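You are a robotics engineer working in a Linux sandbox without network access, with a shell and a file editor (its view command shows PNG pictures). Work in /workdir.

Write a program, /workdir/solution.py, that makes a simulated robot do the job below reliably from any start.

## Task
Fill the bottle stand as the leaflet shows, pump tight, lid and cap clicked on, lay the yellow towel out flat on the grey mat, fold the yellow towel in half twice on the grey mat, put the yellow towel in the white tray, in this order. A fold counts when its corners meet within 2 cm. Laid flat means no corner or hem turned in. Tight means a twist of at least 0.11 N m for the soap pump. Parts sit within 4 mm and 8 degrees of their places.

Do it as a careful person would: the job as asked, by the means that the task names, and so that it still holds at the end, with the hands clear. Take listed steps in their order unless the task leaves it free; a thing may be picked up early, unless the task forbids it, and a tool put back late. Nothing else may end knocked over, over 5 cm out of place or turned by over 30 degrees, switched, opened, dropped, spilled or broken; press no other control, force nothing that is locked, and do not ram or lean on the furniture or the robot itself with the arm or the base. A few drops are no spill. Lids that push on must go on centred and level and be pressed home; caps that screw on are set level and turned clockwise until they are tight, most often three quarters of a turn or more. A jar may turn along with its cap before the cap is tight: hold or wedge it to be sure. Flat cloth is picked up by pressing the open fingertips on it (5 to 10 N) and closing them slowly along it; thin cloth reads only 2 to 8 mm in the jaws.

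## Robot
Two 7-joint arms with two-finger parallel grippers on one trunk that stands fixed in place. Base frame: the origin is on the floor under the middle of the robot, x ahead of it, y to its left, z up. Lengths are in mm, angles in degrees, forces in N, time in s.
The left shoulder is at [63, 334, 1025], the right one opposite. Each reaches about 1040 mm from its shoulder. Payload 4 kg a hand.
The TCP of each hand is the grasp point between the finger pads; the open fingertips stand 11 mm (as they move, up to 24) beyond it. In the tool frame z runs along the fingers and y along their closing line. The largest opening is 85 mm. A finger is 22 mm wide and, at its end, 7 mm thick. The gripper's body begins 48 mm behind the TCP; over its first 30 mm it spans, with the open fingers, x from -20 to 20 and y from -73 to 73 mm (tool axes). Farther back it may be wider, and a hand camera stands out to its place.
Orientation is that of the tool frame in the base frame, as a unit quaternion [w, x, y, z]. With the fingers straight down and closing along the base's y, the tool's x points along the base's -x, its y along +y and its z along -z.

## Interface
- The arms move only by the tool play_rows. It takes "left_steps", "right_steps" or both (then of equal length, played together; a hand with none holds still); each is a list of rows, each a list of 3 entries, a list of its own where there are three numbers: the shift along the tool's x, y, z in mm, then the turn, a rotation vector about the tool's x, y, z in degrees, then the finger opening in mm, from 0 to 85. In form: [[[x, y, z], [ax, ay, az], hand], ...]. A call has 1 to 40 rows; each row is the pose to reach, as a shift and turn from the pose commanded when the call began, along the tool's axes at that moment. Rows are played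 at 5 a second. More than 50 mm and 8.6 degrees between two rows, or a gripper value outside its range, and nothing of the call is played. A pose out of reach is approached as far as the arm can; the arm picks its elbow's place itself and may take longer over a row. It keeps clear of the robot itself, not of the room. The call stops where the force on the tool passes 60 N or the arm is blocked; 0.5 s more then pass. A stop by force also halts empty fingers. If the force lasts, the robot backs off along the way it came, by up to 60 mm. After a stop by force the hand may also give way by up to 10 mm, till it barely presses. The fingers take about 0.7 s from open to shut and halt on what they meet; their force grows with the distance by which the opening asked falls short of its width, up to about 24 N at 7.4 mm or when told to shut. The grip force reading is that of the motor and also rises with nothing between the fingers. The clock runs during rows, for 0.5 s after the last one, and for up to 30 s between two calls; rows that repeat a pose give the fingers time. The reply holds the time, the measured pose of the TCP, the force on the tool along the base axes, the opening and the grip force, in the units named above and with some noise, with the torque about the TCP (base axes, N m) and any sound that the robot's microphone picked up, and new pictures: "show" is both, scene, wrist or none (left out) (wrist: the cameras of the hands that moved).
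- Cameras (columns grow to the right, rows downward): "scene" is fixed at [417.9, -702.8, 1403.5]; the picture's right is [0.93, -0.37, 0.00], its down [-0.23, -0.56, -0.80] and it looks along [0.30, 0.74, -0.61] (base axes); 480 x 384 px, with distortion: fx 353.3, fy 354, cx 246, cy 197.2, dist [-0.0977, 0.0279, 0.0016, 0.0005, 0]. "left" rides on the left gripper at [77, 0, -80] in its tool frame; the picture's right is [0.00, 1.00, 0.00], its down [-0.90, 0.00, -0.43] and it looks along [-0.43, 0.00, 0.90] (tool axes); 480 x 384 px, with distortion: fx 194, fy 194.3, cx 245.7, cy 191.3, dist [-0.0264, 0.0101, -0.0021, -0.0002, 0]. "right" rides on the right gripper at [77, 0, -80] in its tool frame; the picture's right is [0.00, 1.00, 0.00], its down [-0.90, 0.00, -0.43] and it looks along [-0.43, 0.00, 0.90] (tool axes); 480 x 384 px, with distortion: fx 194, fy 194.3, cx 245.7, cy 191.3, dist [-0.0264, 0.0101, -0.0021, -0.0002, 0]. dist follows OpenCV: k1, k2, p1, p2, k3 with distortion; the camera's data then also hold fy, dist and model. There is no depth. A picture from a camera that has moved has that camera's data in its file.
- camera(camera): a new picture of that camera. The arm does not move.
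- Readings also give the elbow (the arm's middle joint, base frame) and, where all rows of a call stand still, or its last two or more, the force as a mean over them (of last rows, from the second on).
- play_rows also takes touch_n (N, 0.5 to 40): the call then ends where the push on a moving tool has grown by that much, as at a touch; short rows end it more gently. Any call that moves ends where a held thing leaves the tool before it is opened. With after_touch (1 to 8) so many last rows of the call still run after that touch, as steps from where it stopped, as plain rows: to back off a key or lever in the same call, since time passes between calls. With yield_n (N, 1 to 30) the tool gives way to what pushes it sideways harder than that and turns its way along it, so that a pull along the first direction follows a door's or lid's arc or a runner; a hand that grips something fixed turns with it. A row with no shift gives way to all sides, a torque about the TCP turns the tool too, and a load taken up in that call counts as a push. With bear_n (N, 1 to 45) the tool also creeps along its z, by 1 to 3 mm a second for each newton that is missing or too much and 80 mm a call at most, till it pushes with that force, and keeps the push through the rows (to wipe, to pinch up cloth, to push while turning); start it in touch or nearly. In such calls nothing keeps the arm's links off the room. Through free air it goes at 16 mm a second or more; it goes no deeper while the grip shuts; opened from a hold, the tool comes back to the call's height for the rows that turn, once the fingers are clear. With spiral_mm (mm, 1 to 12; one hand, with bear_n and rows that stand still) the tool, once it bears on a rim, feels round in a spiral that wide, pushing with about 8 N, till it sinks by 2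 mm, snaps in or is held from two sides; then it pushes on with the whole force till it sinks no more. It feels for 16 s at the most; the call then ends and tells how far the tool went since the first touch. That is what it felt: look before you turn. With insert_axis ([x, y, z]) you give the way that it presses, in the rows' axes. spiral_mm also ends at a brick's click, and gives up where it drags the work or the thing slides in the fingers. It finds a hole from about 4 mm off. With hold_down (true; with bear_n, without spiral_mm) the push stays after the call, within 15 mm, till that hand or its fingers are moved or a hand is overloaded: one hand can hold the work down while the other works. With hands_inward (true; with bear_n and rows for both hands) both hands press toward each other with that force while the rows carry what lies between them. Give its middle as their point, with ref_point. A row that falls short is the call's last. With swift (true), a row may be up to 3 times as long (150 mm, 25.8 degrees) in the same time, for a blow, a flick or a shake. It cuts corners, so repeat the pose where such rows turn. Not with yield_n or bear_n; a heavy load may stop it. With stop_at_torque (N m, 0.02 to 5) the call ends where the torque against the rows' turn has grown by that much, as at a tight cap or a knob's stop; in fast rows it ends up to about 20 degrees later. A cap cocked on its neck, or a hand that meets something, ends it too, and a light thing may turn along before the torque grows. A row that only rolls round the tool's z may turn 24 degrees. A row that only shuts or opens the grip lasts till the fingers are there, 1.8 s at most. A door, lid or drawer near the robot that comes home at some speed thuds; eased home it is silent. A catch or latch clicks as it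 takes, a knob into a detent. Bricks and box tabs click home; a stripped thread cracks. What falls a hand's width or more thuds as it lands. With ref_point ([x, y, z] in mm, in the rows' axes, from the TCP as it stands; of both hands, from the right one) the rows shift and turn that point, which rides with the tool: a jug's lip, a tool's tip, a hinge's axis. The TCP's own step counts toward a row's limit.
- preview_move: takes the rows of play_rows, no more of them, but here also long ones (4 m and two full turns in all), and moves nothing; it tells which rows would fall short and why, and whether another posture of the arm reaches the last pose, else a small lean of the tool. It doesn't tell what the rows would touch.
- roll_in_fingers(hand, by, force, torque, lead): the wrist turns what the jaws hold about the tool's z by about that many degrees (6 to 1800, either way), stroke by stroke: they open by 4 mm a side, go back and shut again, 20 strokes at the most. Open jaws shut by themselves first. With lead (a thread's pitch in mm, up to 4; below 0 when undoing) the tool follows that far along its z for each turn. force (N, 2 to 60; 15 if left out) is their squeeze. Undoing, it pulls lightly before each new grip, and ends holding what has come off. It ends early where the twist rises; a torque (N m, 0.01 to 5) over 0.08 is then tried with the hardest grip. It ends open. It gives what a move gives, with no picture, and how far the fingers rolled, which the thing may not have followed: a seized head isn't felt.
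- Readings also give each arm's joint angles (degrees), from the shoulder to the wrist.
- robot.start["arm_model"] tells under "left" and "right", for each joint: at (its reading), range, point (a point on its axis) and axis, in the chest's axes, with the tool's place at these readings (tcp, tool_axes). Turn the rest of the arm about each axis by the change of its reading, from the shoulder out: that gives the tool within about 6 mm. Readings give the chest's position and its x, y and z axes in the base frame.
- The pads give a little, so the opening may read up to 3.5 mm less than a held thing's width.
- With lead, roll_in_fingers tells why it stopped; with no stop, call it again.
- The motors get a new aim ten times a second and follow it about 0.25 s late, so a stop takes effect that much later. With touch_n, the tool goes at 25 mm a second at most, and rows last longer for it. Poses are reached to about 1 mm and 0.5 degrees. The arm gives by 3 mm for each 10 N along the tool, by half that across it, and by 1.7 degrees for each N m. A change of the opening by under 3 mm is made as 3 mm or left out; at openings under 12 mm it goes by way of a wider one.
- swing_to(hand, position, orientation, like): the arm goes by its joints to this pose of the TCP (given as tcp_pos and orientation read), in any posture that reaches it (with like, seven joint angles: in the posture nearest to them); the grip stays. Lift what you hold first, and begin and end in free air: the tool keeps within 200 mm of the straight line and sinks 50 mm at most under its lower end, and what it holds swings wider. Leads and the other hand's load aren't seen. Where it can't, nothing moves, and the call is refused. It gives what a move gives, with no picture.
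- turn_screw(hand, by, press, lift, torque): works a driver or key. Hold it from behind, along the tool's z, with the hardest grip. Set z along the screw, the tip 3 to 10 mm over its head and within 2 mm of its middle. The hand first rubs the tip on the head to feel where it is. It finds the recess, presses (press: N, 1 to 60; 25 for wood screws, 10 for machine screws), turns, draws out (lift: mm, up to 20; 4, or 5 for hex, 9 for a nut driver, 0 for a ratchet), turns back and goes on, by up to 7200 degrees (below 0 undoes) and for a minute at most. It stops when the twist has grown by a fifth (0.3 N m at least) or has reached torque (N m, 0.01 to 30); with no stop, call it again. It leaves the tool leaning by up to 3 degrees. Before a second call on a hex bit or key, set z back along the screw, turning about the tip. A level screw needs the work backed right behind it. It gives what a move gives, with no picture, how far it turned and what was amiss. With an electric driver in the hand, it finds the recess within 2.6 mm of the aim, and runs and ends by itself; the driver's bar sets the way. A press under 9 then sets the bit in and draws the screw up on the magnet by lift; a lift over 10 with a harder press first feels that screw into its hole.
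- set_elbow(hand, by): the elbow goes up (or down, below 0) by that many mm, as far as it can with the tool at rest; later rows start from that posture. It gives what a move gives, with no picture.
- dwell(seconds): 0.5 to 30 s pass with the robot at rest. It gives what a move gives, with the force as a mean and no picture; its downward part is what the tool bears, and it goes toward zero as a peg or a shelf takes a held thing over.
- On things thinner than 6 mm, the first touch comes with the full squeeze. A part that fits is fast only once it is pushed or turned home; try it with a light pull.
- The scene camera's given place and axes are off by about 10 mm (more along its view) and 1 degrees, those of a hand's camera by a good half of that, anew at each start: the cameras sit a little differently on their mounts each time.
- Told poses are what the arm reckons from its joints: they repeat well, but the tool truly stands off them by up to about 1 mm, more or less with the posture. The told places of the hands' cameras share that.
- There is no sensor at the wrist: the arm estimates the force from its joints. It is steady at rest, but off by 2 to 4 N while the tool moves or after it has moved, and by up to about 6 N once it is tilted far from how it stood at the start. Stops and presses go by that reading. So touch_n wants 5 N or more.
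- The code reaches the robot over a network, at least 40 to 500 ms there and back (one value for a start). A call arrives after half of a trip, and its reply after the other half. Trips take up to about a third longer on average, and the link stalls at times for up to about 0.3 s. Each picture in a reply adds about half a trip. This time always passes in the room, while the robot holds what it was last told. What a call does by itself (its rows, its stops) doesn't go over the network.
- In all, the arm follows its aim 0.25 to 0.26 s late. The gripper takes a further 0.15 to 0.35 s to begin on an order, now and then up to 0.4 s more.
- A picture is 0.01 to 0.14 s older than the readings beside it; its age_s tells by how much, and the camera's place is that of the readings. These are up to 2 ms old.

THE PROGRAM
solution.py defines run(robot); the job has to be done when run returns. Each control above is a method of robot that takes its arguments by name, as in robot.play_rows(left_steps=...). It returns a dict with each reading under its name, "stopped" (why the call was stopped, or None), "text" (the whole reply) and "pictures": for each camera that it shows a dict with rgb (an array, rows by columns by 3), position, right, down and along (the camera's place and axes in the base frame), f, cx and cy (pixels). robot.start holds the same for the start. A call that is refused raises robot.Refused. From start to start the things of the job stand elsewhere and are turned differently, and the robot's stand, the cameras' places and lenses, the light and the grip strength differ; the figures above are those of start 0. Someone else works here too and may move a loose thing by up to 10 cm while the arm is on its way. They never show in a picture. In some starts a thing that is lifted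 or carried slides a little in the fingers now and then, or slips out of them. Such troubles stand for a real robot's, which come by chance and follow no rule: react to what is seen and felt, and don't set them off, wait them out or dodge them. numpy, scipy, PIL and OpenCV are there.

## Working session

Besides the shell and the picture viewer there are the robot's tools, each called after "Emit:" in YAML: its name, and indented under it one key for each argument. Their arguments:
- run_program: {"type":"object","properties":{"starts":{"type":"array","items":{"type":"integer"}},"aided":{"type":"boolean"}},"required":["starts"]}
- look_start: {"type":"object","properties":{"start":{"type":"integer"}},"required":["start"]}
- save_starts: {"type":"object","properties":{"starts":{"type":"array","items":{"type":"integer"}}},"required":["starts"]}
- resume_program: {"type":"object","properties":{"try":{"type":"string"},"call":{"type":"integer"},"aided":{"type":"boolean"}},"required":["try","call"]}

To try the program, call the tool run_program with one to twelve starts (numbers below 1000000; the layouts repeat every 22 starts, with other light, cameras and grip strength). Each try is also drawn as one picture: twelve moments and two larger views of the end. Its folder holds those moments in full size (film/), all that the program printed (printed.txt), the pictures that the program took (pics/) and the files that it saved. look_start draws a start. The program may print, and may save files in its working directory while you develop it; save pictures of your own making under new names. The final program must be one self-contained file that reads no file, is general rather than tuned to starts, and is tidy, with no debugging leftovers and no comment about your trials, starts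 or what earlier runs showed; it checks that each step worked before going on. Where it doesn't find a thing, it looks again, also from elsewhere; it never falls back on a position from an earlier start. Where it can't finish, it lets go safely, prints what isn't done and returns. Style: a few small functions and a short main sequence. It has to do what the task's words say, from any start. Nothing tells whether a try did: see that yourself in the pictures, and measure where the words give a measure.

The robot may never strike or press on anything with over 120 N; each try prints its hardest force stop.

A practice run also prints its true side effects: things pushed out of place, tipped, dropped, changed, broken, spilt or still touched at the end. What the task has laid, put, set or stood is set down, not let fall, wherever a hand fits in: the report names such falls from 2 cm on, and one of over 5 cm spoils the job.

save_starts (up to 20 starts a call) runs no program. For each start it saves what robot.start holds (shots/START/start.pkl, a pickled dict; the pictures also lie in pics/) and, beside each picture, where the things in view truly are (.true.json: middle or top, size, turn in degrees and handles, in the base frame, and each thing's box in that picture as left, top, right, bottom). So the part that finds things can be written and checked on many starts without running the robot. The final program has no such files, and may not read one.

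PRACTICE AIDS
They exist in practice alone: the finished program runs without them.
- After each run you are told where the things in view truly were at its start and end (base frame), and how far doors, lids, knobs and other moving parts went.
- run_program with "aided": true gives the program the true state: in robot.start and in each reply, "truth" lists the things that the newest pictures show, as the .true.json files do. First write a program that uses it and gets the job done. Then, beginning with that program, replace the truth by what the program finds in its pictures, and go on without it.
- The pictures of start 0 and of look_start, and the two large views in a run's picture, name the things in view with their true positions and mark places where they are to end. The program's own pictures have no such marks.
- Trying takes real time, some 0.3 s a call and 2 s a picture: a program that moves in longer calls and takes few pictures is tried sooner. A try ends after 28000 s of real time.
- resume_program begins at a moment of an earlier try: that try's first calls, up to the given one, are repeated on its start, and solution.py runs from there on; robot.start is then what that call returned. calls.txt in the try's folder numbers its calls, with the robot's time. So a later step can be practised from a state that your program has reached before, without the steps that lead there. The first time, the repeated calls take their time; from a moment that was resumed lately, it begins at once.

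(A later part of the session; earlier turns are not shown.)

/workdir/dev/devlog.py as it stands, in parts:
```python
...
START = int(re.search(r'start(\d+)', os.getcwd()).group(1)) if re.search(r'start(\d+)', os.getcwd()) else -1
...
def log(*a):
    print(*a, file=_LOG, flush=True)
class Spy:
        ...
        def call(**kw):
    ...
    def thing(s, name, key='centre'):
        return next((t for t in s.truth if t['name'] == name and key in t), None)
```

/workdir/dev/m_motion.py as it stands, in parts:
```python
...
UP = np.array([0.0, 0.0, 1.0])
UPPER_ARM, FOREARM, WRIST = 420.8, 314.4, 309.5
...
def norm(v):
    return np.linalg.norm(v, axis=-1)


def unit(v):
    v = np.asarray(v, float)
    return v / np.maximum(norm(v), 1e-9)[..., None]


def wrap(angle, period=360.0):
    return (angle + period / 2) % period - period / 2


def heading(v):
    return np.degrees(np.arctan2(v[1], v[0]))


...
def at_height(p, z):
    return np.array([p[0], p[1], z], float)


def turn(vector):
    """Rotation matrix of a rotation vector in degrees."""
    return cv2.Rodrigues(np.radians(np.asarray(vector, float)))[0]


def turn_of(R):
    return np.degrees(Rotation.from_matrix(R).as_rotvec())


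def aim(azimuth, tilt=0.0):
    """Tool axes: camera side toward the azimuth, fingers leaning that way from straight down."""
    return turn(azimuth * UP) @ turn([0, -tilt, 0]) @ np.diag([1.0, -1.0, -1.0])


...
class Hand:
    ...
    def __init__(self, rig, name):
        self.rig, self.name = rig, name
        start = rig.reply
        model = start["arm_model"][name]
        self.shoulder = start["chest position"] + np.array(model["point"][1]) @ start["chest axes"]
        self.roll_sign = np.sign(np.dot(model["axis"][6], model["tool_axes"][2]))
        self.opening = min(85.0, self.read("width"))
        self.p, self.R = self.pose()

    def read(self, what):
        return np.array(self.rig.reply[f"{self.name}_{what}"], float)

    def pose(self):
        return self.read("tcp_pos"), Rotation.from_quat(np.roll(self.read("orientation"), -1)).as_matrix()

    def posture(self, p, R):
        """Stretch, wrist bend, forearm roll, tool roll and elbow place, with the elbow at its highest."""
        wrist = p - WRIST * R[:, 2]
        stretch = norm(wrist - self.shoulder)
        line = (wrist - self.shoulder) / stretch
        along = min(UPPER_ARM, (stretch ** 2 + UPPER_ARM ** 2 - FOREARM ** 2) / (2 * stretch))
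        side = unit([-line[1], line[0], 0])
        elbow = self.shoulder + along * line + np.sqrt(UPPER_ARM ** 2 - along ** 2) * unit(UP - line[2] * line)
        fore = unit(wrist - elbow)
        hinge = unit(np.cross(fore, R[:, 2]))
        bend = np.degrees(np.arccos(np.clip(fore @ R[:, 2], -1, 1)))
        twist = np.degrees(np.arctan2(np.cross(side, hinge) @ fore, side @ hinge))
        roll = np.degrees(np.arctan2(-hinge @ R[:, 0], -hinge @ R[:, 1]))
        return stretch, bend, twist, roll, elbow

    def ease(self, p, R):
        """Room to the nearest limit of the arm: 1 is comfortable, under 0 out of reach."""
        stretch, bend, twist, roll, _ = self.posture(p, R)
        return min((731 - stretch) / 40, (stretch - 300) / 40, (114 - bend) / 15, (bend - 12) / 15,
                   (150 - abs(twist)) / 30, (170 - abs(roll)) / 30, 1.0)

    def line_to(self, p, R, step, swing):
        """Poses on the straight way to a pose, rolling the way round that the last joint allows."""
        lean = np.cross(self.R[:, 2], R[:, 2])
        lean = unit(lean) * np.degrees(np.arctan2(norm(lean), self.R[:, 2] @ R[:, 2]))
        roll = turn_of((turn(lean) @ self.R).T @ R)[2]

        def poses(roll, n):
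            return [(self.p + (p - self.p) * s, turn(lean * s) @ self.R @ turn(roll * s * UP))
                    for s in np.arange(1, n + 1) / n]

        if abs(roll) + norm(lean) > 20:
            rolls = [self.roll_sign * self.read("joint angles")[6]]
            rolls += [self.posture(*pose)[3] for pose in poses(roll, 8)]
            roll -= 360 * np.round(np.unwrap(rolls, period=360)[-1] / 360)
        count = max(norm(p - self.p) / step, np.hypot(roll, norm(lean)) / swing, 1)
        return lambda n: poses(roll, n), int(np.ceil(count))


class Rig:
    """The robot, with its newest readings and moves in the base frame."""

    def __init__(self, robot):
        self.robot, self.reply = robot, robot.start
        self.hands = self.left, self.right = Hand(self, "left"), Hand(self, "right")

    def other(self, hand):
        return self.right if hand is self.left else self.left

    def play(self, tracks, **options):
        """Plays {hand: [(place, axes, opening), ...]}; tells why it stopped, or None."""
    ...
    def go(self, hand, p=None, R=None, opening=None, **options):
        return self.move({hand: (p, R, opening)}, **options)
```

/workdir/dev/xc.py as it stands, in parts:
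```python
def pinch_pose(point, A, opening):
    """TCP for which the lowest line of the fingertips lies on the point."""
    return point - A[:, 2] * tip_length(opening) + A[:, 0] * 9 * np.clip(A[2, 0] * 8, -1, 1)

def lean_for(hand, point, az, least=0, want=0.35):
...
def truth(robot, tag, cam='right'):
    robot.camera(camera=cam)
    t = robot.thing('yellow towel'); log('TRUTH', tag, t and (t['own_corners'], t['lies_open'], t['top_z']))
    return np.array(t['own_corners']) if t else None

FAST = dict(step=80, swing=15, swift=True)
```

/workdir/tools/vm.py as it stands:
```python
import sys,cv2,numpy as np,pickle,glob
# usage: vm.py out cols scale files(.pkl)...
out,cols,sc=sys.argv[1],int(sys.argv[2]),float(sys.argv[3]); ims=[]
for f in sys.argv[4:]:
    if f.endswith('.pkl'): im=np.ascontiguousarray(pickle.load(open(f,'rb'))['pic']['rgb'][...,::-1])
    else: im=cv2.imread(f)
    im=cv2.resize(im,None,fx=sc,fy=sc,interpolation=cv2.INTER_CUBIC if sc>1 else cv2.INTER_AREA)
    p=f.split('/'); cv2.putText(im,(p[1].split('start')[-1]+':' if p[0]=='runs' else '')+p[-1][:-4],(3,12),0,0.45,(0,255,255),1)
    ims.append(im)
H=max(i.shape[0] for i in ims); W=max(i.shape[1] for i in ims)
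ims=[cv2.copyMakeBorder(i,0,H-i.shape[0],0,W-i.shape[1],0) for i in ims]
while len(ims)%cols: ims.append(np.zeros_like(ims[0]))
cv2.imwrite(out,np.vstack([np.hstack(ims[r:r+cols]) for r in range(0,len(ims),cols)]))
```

```bash
cd /workdir; for s in 1 3 7 9 13 19; do echo "== $s"; grep -vE "^#" runs/008_start$s/log.txt | cut -c1-170; grep -E "out of reach|STOP" runs/008_start$s/log.txt | sed -E 's/\|.*\]//' | cut -c1-220; done; f=""; for s in 1 3 7 9 13 19; do f="$f $(ls runs/008_start$s/v/*.pkl | grep -v scene | head -4)"; done; python3 tools/vm.py viz/a.png 4 0.8 $f
```

```text
== 1
{'right': (2.8, 37.9)}
TRUTH dragged ([[668.0, -138.0, 747.0], [892.0, -136.0, 743.0], [772.0, 154.0, 750.0], [551.0, 72.0, 747.0]], 0.84, 775.0)
no ease left [576.1  55.5 746. ] -35 0.26745769986214446
{'left': (4.0, 42.8), 'right': (4.0, 42.2)}
TRUTH hang ([[844.0, -140.0, 745.0], [888.0, 104.0, 842.0], [854.0, -45.0, 1082.0], [825.0, 46.0, 833.0]], 0.18, 1095.0)
REFUSED play_rows row 1 steps farther than a row can; nothing moved
#19 t=44.8 rt=184 play_rows {}  STOP stopped in row 3 (left hand): the held thing left the tool; the commanded pose is now the measured one stopped in row 3 (left hand): the held thing left the tool; the commanded pose i
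== 3
{'right': (3.8, 41.5)}
TRUTH dragged ([[575.0, -139.0, 743.0], [861.0, -107.0, 746.0], [806.0, 197.0, 747.0], [519.0, 162.0, 750.0]], 0.96, 753.0)
no ease left [542.5 143.4 746. ] -35 -0.062494958130266315
{'left': (3.1, 42.0), 'right': (3.1, 41.7)}
TRUTH hang ([[918.0, 215.0, 774.0], [903.0, -74.0, 784.0], [917.0, -18.0, 1073.0], [874.0, 232.0, 1059.0]], 0.1, 1079.0)
TRUTH laid ([[845.0, 226.0, 749.0], [845.0, -72.0, 747.0], [610.0, -21.0, 764.0], [562.0, 231.0, 764.0]], 0.87, 772.0)
TRUTH flat ([[845.0, 226.0, 749.0], [843.0, -72.0, 747.0], [529.0, -62.0, 748.0], [534.0, 226.0, 751.0]], 0.99, 756.0)
== 7
{'right': (0.0, 5.9)}
TRUTH dragged ([[910.0, -195.0, 743.0], [945.0, -278.0, 743.0], [1005.0, -63.0, 744.0], [791.0, -100.0, 747.0]], 0.36, 795.0)
{'left': (0.0, 27.9), 'right': (2.9, 6.2)}
TRUTH hang ([[811.0, -122.0, 743.0], [928.0, -45.0, 745.0], [918.0, 5.0, 1051.0], [962.0, -33.0, 836.0]], 0.14, 1060.0)
TRUTH laid ([[806.0, -121.0, 743.0], [876.0, -3.0, 783.0], [613.0, -44.0, 786.0], [749.0, -6.0, 768.0]], 0.36, 793.0)
TRUTH flat ([[806.0, -121.0, 743.0], [875.0, 3.0, 786.0], [592.0, -113.0, 745.0], [748.0, -8.0, 767.0]], 0.38, 793.0)
#5 t=22.8 rt=65 play_rows {}  STOP stopped in row 2 (right hand): the held thing left the tool; the commanded pose is now the measured one stopped in row 2 (right hand): the held thing left the tool; the commanded pose i
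#13 t=37.7 rt=89 play_rows {'swift': True}   left hand out of reach, approached as far as the arm can: row 8 (row 8: the arm would meet the other arm; short by 51.0 mm and 1.0 degrees)
#14 t=39.5 rt=96 play_rows {}   left hand out of reach, approached as far as the arm can: row 1 (row 1: the arm would meet the other arm; short by 9.0 mm and 0.0 degrees)
#17 t=51.9 rt=146 play_rows {}   right hand out of reach, approached as far as the arm can: row 1 (row 1: joint 4 at its end (1 is at the shoulder); short by 29.0 mm and 3.0 degrees) the right wrist leant on something, u
== 9
{'right': (3.3, 8.7)}
TRUTH dragged ([[575.0, -82.0, 747.0], [865.0, -103.0, 747.0], [835.0, 69.0, 747.0], [589.0, 224.0, 747.0]], 0.83, 764.0)
{'left': (4.1, 27.2), 'right': (4.4, 26.9)}
TRUTH hang ([[915.0, 85.0, 833.0], [968.0, -41.0, 910.0], [934.0, -7.0, 978.0], [877.0, 229.0, 1042.0]], 0.17, 1095.0)
TRUTH laid ([[790.0, 87.0, 750.0], [720.0, -39.0, 780.0], [710.0, -2.0, 759.0], [556.0, 224.0, 747.0]], 0.46, 799.0)
TRUTH flat ([[790.0, 85.0, 750.0], [720.0, -42.0, 776.0], [709.0, -3.0, 759.0], [563.0, 237.0, 765.0]], 0.51, 783.0)
== 13
{'right': (4.3, 21.4)}
TRUTH dragged ([[702.0, -130.0, 768.0], [813.0, -162.0, 753.0], [809.0, 122.0, 749.0], [516.0, 84.0, 748.0]], 0.73, 778.0)
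no ease left [541.2  67.8 746. ] -35 -0.06833100428678153
{'left': (3.5, 21.8), 'right': (3.5, 5.5)}
TRUTH hang ([[924.0, 208.0, 779.0], [865.0, -70.0, 783.0], [920.0, -24.0, 1068.0], [874.0, 232.0, 1057.0]], 0.09, 1072.0)
TRUTH laid ([[838.0, 234.0, 747.0], [846.0, -65.0, 747.0], [606.0, -27.0, 769.0], [559.0, 230.0, 761.0]], 0.86, 769.0)
TRUTH flat ([[838.0, 234.0, 747.0], [845.0, -65.0, 747.0], [530.0, -60.0, 747.0], [528.0, 224.0, 750.0]], 0.98, 755.0)
== 19
{'right': (0.0, 6.5)}
TRUTH dragged ([[918.0, -195.0, 743.0], [947.0, -278.0, 744.0], [1008.0, -65.0, 743.0], [792.0, -107.0, 746.0]], 0.4, 801.0)
{'left': (0.0, 22.3), 'right': (0.0, 23.4)}
TRUTH hang ([[918.0, -195.0, 743.0], [947.0, -278.0, 744.0], [1008.0, -65.0, 743.0], [792.0, -107.0, 746.0]], 0.4, 801.0)
TRUTH laid ([[918.0, -195.0, 743.0], [947.0, -278.0, 744.0], [1008.0, -65.0, 743.0], [792.0, -107.0, 746.0]], 0.4, 801.0)
TRUTH flat ([[918.0, -195.0, 743.0], [947.0, -278.0, 744.0], [1008.0, -65.0, 743.0], [792.0, -107.0, 746.0]], 0.4, 801.0)
#5 t=15.3 rt=49 play_rows {}  STOP stopped in row 2 (right hand): the held thing left the tool; the commanded pose is now the measured one stopped in row 2 (right hand): the held thing left the tool; the commanded pose i
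#13 t=30.6 rt=71 play_rows {'swift': True}   left hand out of reach, approached as far as the arm can: row 7 (row 7: joint 1 at its end (1 is at the shoulder); short by 43.0 mm and 1.0 degrees)
#14 t=31.5 rt=72 play_rows {}   left hand out of reach, approached as far as the arm can: row 1 (row 1: joint 1 at its end (1 is at the shoulder); short by 11.0 mm and 0.0 degrees)
#15 t=32.4 rt=76 play_rows {'bear_n': 8, 'show': 'wrist'}   left hand out of reach, approached as far as the arm can: row 1 (row 1: joint 1 at its end (1 is at the shoulder); short by 0.0 mm and 0.0 degrees)
#16 t=34.0 rt=78 play_rows {}   left hand out of reach, approached as far as the arm can: row 1 (row 1: joint 1 at its end (1 is at the shoulder); short by 8.0 mm and 0.0 degrees)
#17 t=36.0 rt=81 play_rows {}   right hand out of reach, approached as far as the arm can: row 3 (row 3: joint 4 at its end (1 is at the shoulder); short by 10.0 mm and 1.0 degrees)
```

View /workdir/viz/a.png

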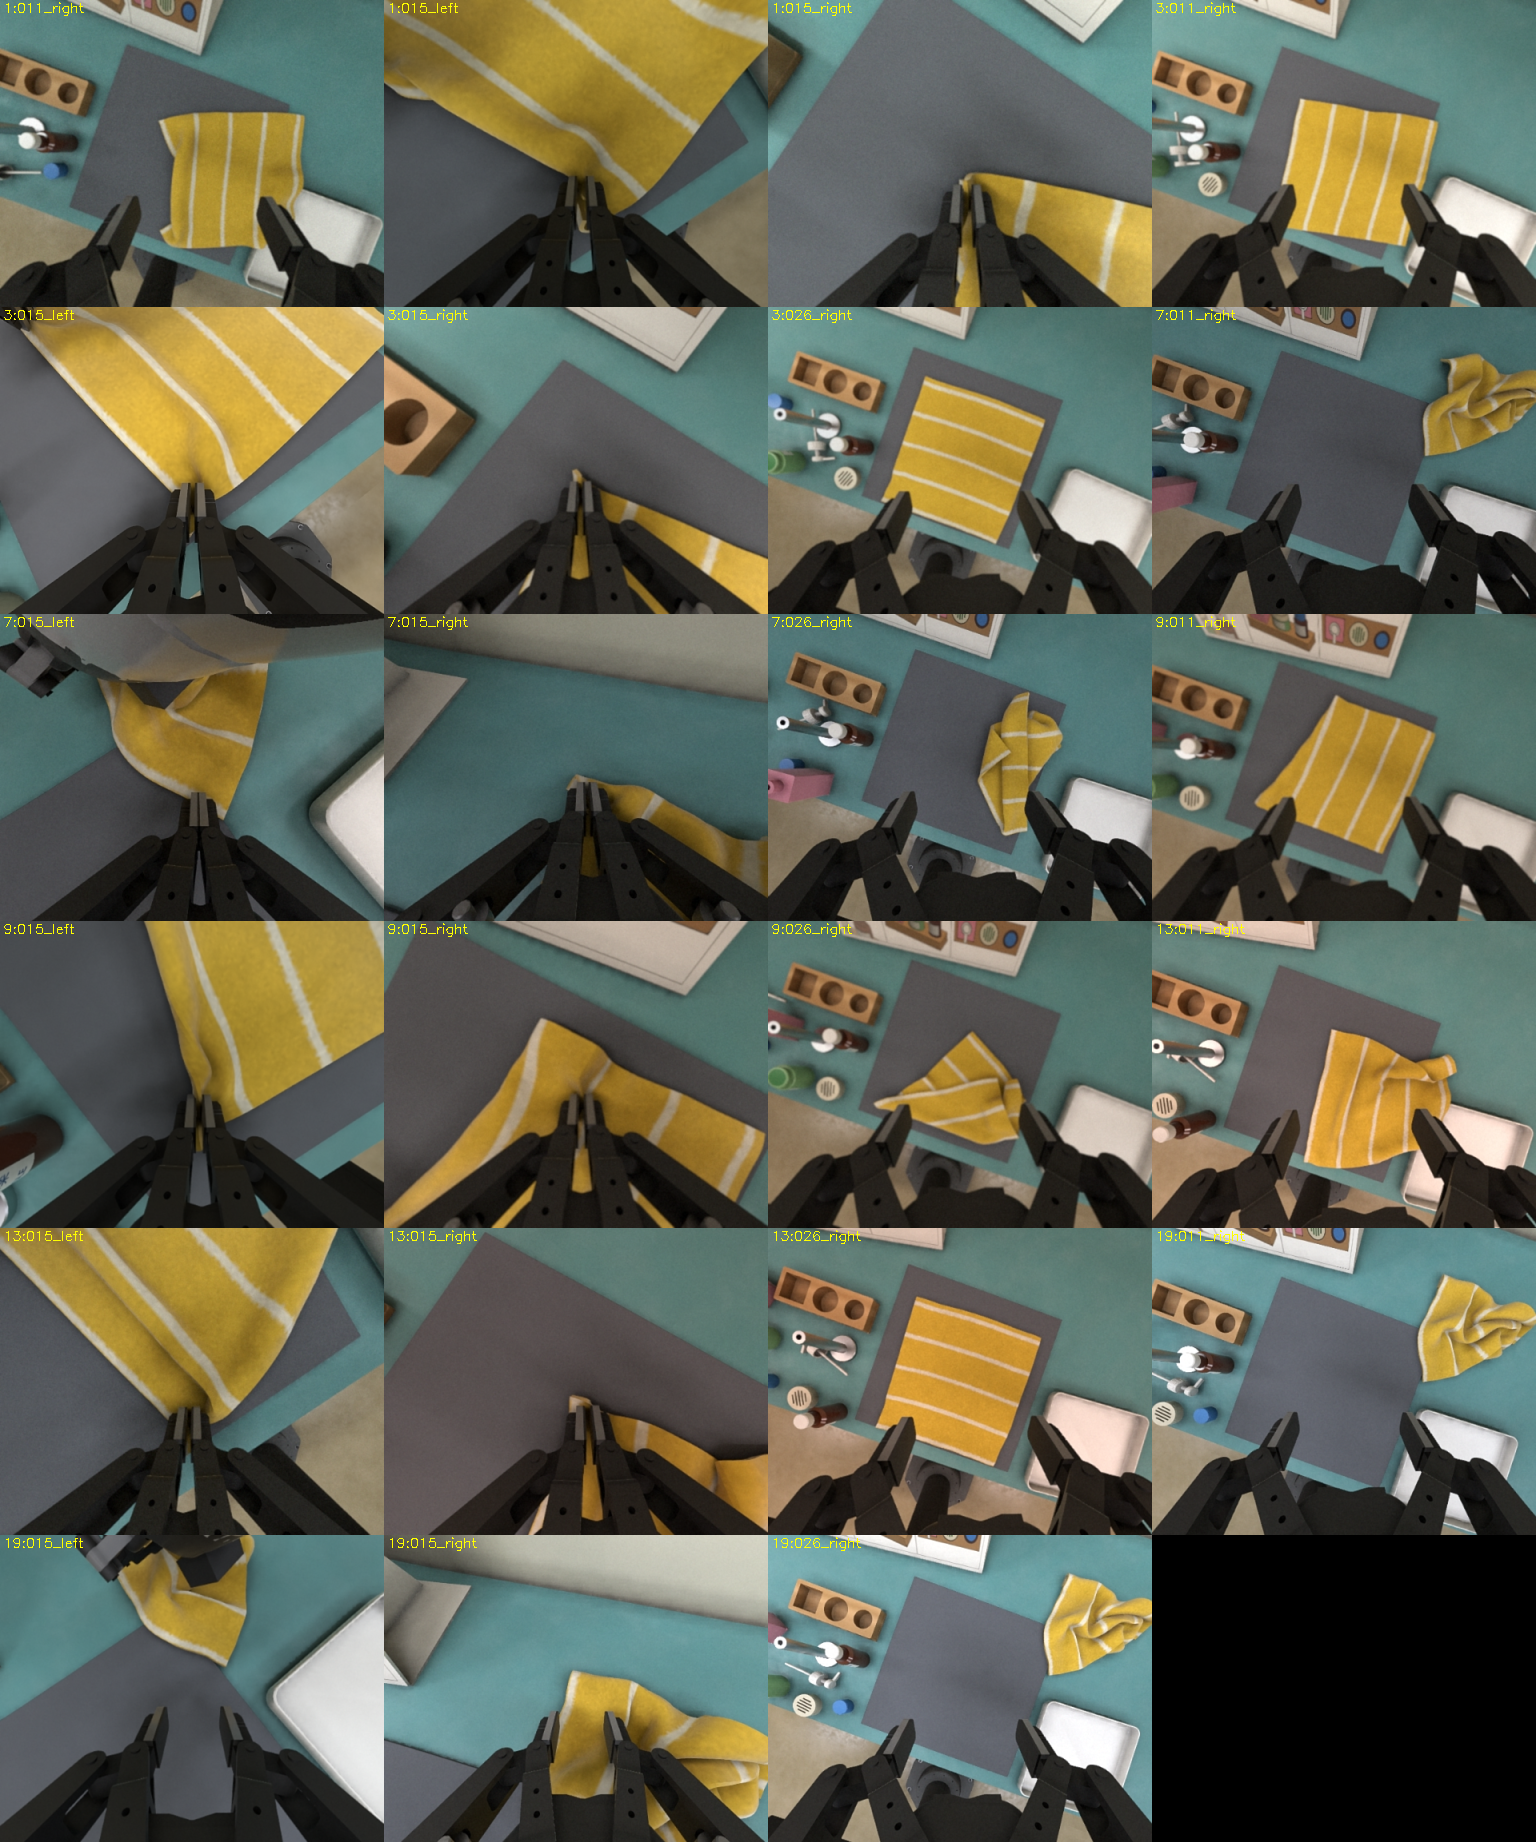

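```bash
cd /workdir; for s in 19 3; do echo == $s; grep -E "\| l " runs/008_start$s/log.txt | sed -E 's/^(#[0-9]+) .*\| l n=([0-9]+) (p=\[[^]]*\]).*Tz=[-0-9.]+ (q=\[[^]]*\]) \| r n=[0-9]+ (p=\[[^]]*\]).*(q=\[[^]]*\]).*/\1 L \3 \4 R \5 \6/' | cut -c1-150 | awk 'NR==1||NR==2||NR==6||NR==7||NR==8||NR==9||NR==12'; done; grep -E "^#17" runs/008_start7/log.txt | grep -oE "the right wrist leant.*"; grep -E "^#(4|15) " runs/008_start{1,3,7,9,13,19}/log.txt | sed -E 's/runs.008_//; s/log.txt//; s/play_rows \{[^}]*\}//; s/q=\[[^]]*\]//g' | cut -c1-230
```

```text
== 19
#1 L p=[519.6, 300.6, 1000.0] q=[109, -28, 101, 113, 16, 37, 28] R p=[800.2, -170.9, 899.5] q=[21, 50, 18, 66, -21, 37, 11]
#13 L p=[755.2, -30.2, 835.8] q=[176, -81, 95, 68, 97, 59, -32] R p=[951.5, -97.7, 806.3] q=[18, 74, 11, 40, -20, 20, 11]
#17 L p=[757.8, -30.8, 960.0] q=[174, -73, 90, 68, 93, 62, -31] R p=[956.0, -96.7, 924.2] q=[15, 78, 18, 2, -18, 58, 0]
#18 L p=[747.2, 221.6, 1111.8] q=[138, -62, 76, 92, 97, 58, -44] R p=[745.9, -43.2, 1110.3] q=[34, 28, 15, 83, -15, 15, 8]
#19 L p=[886.8, 221.7, 1081.6] q=[153, -71, 82, 63, 95, 54, -23] R p=[885.9, -42.5, 1080.3] q=[23, 48, 10, 52, -17, 26, 12]
#21 L p=[576.0, 221.4, 780.3] q=[138, -86, 99, 130, 132, 69, -79] R p=[576.8, -40.8, 778.5] q=[33, 46, -1, 117, -23, -25, 11]
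#25 L p=[500.6, 399.4, 1001.4] q=[109, -65, 63, 113, 68, 81, -30] R p=[658.9, 60.1, 998.1] q=[45, 42, 20, 60, -9, 55, -9]
== 3
#1 L p=[520.5, 300.7, 1000.3] q=[-33, 13, -26, 110, -25, 40, 66] R p=[800.5, -169.8, 900.2] q=[22, 50, 20, 66, -23, 37, 12]
#13 L p=[537.9, 146.6, 794.6] q=[-12, 46, -36, 126, -28, -21, 56] R p=[782.7, 169.4, 795.6] q=[38, 73, 13, 36, -18, 37, 8]
#17 L p=[544.5, 143.1, 916.5] q=[-14, 26, -35, 123, -30, -3, 52] R p=[787.4, 174.3, 915.8] q=[38, 64, 12, 38, -16, 39, 8]
#18 L p=[747.4, 212.9, 1104.8] q=[-7, 24, -14, 90, -32, 16, 44] R p=[741.6, -39.3, 1111.5] q=[34, 27, 15, 84, -15, 14, 9]
#19 L p=[885.5, 220.0, 1081.9] q=[-1, 43, -6, 62, -27, 25, 38] R p=[880.6, -35.3, 1083.4] q=[24, 47, 11, 54, -20, 25, 14]
#21 L p=[578.2, 218.1, 780.8] q=[-19, 51, -36, 128, -20, -34, 46] R p=[577.3, -37.8, 784.0] q=[33, 46, -1, 116, -23, -24, 11]
#25 L p=[500.2, 399.6, 1000.1] q=[-42, 10, -26, 111, -16, 40, 48] R p=[660.3, 60.4, 1000.4] q=[45, 42, 20, 60, -10, 55, -9]
the right wrist leant on something, up to 10 N
start1/:#4 t=12.5 rt=37  | r n=8 p=[813.3, -125.6, 768.9] w=3.2 gf=39.2 F=[-0.8, -0.8, 7.5] Tz=0.1  
start1/:#15 t=37.5 rt=153  | l n=8 p=[579.1, 50.9, 775.0] w=7.2 gf=6.1 F=[-0.5, -3.1, 8.9] Tz=0.03  | r n=8 p=[769.6, 127.3, 771.5] w=6.4 gf=4.3 F=[-0.7, -3.5, 7.6] Tz=0.15  
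start3/:#4 t=14.3 rt=47  | r n=8 p=[825.6, -130.5, 769.6] w=3.8 gf=41.7 F=[-0.3, -1.4, 6.1] Tz=-0.18  
start3/:#15 t=38.0 rt=135  | l n=8 p=[545.7, 143.4, 772.3] w=3.5 gf=41.8 F=[1.6, -0.4, 12.0] Tz=-0.05  | r n=8 p=[789.7, 176.0, 773.1] w=3.5 gf=41.7 F=[-1.6, 0.6, 8.2] Tz=-0.04  
start7/:#4 t=21.3 rt=60  | r n=8 p=[827.1, -116.3, 768.7] w=0.0 gf=6.0 F=[-0.9, -0.5, 7.7] Tz=0.04  
start7/:#15 t=47.6 rt=130  | l n=8 p=[804.8, -83.5, 782.3] w=0.0 gf=28.8 F=[-1.7, 8.9, 3.1] Tz=-0.04  | r n=8 p=[1000.4, -89.4, 768.5] w=2.9 gf=6.4 F=[0.8, -0.1, 3.9] Tz=0.16   the right wrist leant on something, up to 13 N
start9/:#4 t=14.3 rt=42  | r n=8 p=[831.7, -115.1, 768.5] w=3.3 gf=8.8 F=[1.1, 0.4, 8.8] Tz=-0.08  
start9/:#15 t=33.3 rt=105  | l n=8 p=[612.1, 196.2, 772.8] w=4.4 gf=26.3 F=[-1.0, -1.0, 7.8] Tz=0.01  | r n=8 p=[811.7, 67.6, 772.5] w=4.4 gf=26.9 F=[0.1, 1.6, 9.2] Tz=0.05  
start13/:#4 t=14.2 rt=43  | r n=8 p=[814.0, -97.1, 772.4] w=6.8 gf=10.8 F=[2.4, 0.9, 8.3] Tz=0.09  
start13/:#15 t=36.4 rt=131  | l n=8 p=[548.4, 65.7, 772.7] w=3.5 gf=21.3 F=[5.2, 0.2, 10.4] Tz=-0.05  | r n=8 p=[792.9, 100.5, 772.9] w=4.1 gf=6.5 F=[0.0, -0.1, 9.3] Tz=0.31  
start19/:#4 t=14.2 rt=44  | r n=8 p=[826.2, -115.0, 768.6] w=2.1 gf=17.8 F=[1.4, 1.3, 7.2] Tz=0.2  
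start19/:#15 t=32.4 rt=76  | l n=8 p=[756.8, -32.0, 832.3] w=40.2 gf=0.0 F=[0.2, -0.7, 2.0] Tz=-0.08  | r n=8 p=[957.3, -95.8, 798.9] w=39.9 gf=0.1 F=[2.9, 2.0, -1.0] Tz=0.38   left hand out of reach, approached as far as the arm 
```

```bash
cd /workdir
python3 - <<'E'
import re
s=open('dev/m_motion.py').read()
a=s.index('    def posture(self'); b=s.index('class Rig')
s=s[:a]+'''    def posture(self, p, R):
        """Stretch, wrist bend, roll of the last joint, roll of forearm plus tool, and the elbow at its highest."""
        wrist = p - WRIST * R[:, 2]
        stretch = norm(wrist - self.shoulder)
        line = (wrist - self.shoulder) / stretch
        along = min(UPPER_ARM, (stretch ** 2 + UPPER_ARM ** 2 - FOREARM ** 2) / (2 * stretch))
        side = unit([-line[1], line[0], 0])
        elbow = self.shoulder + along * line + np.sqrt(UPPER_ARM ** 2 - along ** 2) * unit(UP - line[2] * line)
        fore = unit(wrist - elbow)
        hinge = cross(fore, R[:, 2])
        hinge = hinge * np.sign(hinge @ side) + 0.15 * side
        carried = swing_between(fore, R[:, 2]) @ side
        last, whole = (np.degrees(np.arctan2(-v @ R[:, 0], -v @ R[:, 1])) for v in (hinge, carried))
        return stretch, np.degrees(np.arccos(np.clip(fore @ R[:, 2], -1, 1))), last, whole, elbow

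    def ease(self, p, R):
        """Room to the nearest limit of the arm: 1 is comfortable, under 0 out of reach."""
        stretch, bend, last, whole, _ = self.posture(p, R)
        return min((731 - stretch) / 40, (stretch - 280) / 40, (114 - bend) / 15,
                   (170 - max(abs(last), abs(whole))) / 30, 1.0)

    def line_to(self, p, R, step, swing):
        """Poses on the straight way to a pose, rolling the way round that the last joint allows."""
        lean = turn_of(swing_between(self.R[:, 2], R[:, 2]))
        roll = turn_of((turn(lean) @ self.R).T @ R)[2]

        def poses(roll, n):
            return [(self.p + (p - self.p) * s, turn(lean * s) @ self.R @ turn(roll * s * UP))
                    for s in np.arange(1, n + 1) / n]

        if abs(roll) + norm(lean) > 20:
            joints = self.read("joint angles")
            rolls = [self.roll_sign * (joints[4] + joints[6])] + [self.posture(*pose)[3] for pose in poses(roll, 8)]
            roll -= 360 * np.round(np.unwrap(rolls, period=360)[-1] / 360)
        count = max(norm(p - self.p) / step, np.hypot(roll, norm(lean)) / swing, 1)
        return lambda n: poses(roll, n), int(np.ceil(count))


'''+s[b:]
s=s.replace('''def aim(''','''def cross(a, b):
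    return np.array([a[1] * b[2] - a[2] * b[1], a[2] * b[0] - a[0] * b[2], a[0] * b[1] - a[1] * b[0]])


def swing_between(a, b):
    """The smallest rotation that takes one direction to another."""
    axis = cross(a, b)
    return turn(unit(axis) * np.degrees(np.arctan2(norm(axis), a @ b)))


def aim(''')
s=s.replace('''        self.roll_sign = np.sign(np.dot(model["axis"][6], model["tool_axes"][2]))
''','''        self.base_sign = np.sign(model["axis"][0][2])
        self.roll_sign = np.sign(np.dot(model["axis"][6], model["tool_axes"][2]))
''')
s+='''
    def swing(self, hand, p, R):
        """Goes to a pose by the joints, ending with the elbow up."""
        _, bend, last, _, elbow = hand.posture(p, R)
        upper, wrist = elbow - hand.shoulder, p - WRIST * R[:, 2]
        like = [hand.base_sign * heading(upper), np.degrees(np.arccos(unit(upper)[2])), 0,
                np.degrees(np.arccos(unit(upper) @ unit(wrist - elbow))), 0, bend, hand.roll_sign * last]
        self.reply = self.robot.swing_to(hand=hand.name, position=np.asarray(p, float).tolist(), like=np.array(like).tolist(),
                                         orientation=np.roll(Rotation.from_matrix(R).as_quat(), 1).tolist())
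        hand.p, hand.R = hand.pose()
'''
open('dev/m_motion.py','w').write(s)
E
cat > dev/x3.py <<'E'

def pinch2(rig, h, p, A, opening, force, mode, vertical):
    rig.go(h, pinch_pose(p + 30 * UP, A, opening), A, opening, **FAST)
    rig.go(h, pinch_pose(p + 3 * UP, A, opening), step=15)
    p0 = h.p.copy()
    opt = dict(bear_n=force)
    if vertical: opt['insert_axis'] = (-UP @ h.R).tolist()
    ws = {'fast': [0], 'steps': list(np.linspace(opening, 12, 4)[1:]) + [0], 'slow': list(np.arange(opening - 4, 11.9, -4)) + [0]}[mode]
    tr = [(h.p, h.R, opening)] * 3
    for k, w in enumerate(ws):
        tr.append((h.p + (0.15 * (k + 1) * UP if mode == 'slow' and w else 0), h.R, w))
    tr.append((h.p, h.R, 0))
    t0 = rig.reply['time_s']
    rig.play({h: tr}, **opt)
    info = dict(dt=round(rig.reply['time_s'] - t0, 1), slide=np.round(h.p - p0, 1).tolist(), w0=float(h.read('width')), F=h.read('ft_force').tolist())
    st = rig.go(h, h.p + 40 * UP, step=15)
    info.update(w=float(h.read('width')), lost=bool(st))
    return info

def run(robot):
    robot = Spy(robot); rig = Rig(robot); L, R = rig.hands
    rng = np.random.default_rng(START)
    park = {L: (np.array([480., 430, 1000]), aim(0, 10)), R: (np.array([480., -330, 1000]), aim(0, 10))}
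    for h in (L, R): rig.swing(h, *park[h])
    log('joints', L.read('joint angles'), R.read('joint angles'))
    tw = robot.thing('yellow towel'); c = np.array(tw['own_corners']); cen = np.array(tw['centre'])
    target = np.array([[565, -60, 747], [865, -60, 747], [865, 240, 747], [565, 240, 747.]])
    last = None
    for trial in range(16):
        err = norm(c - target)
        started = c[3][1] > 50
        k = 3 if not started else int(np.argmax(err)) if err.max() > 45 else int(rng.integers(4))
        if started and k == last: k = int(rng.integers(4))
        last = k
        h = L if c[k][1] > 90 and target[k][1] > 90 else R
        d = unit(at_height(cen - c[k], 0))
        inset = int(rng.choice([25, 33, 42])); opening = int(rng.choice([32, 44, 60])); force = int(rng.choice([5, 8, 12])); mode = str(rng.choice(['fast', 'steps', 'slow'])); vertical = bool(rng.integers(2))
        P = at_height(c[k] + d * inset, 746 if c[k][1] > -95 else 742)
        G = at_height(target[k] + unit(np.array([715, 90, 747]) - target[k]) * inset, 746)
        daz = float(rng.uniform(-45, 45)) * (0.4 if norm(P - h.shoulder) > 840 else 1)
        az = heading(P - h.shoulder) + daz
        A = lean_for(h, P, az, int(rng.choice([0, 0, 25])))
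        if h.ease(pinch_pose(P, A, 30), A) < 0: log('skip', k); continue
        o = rig.other(h)
        if norm(o.p - park[o][0]) > 30: rig.go(o, *park[o], **FAST)
        info = pinch2(rig, h, P, A, opening, force, mode, vertical)
        rec = dict(k=k, hand=h.name, inset=inset, opening=opening, force=force, mode=mode, vert=vertical, tilt=round(np.degrees(np.arcsin(A[2, 0]))), rel=round(wrap(az - heading(d))), flat=bool(err.max() < 60), z=float(c[k][2]), **info)
        if info['w'] > 1:
            B = lean_for(h, G, az if norm(G - P) < 100 else heading(G - h.shoulder), max(0, rec['tilt'] // 5 * 5 - 10))
            st = rig.go(h, pinch_pose(G + 25 * UP, B, 0), B, step=30)
            rec['lost2'] = bool(st)
            c2 = truth(robot, 'held', h.name)
            if c2 is not None: rec['corner_in_tool'] = np.round((c2[k] - h.p) @ h.R).tolist()
            rig.go(h, pinch_pose(G + 6 * UP, B, 0), B)
        rig.go(h, opening=40)
        rig.play({h: [(h.p + z * UP, h.R, 40) for z in (15, 45, 90)]})
        c2 = truth(robot, 'after', h.name)
        if c2 is None: c2 = truth(robot, 'after', 'scene')
        c = c2; cen = np.array(robot.thing('yellow towel')['centre'])
        rec['after'] = np.round(c[k] - target[k]).tolist(); rec['open'] = robot.thing('yellow towel')['lies_open']
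        log('REC', json.dumps(rec))
        if time.time() - robot.t0 > 1000: break
E
cat dev/m_motion.py dev/devlog.py dev/xc.py dev/x3.py > solution.py
```

```text
(no output)
```

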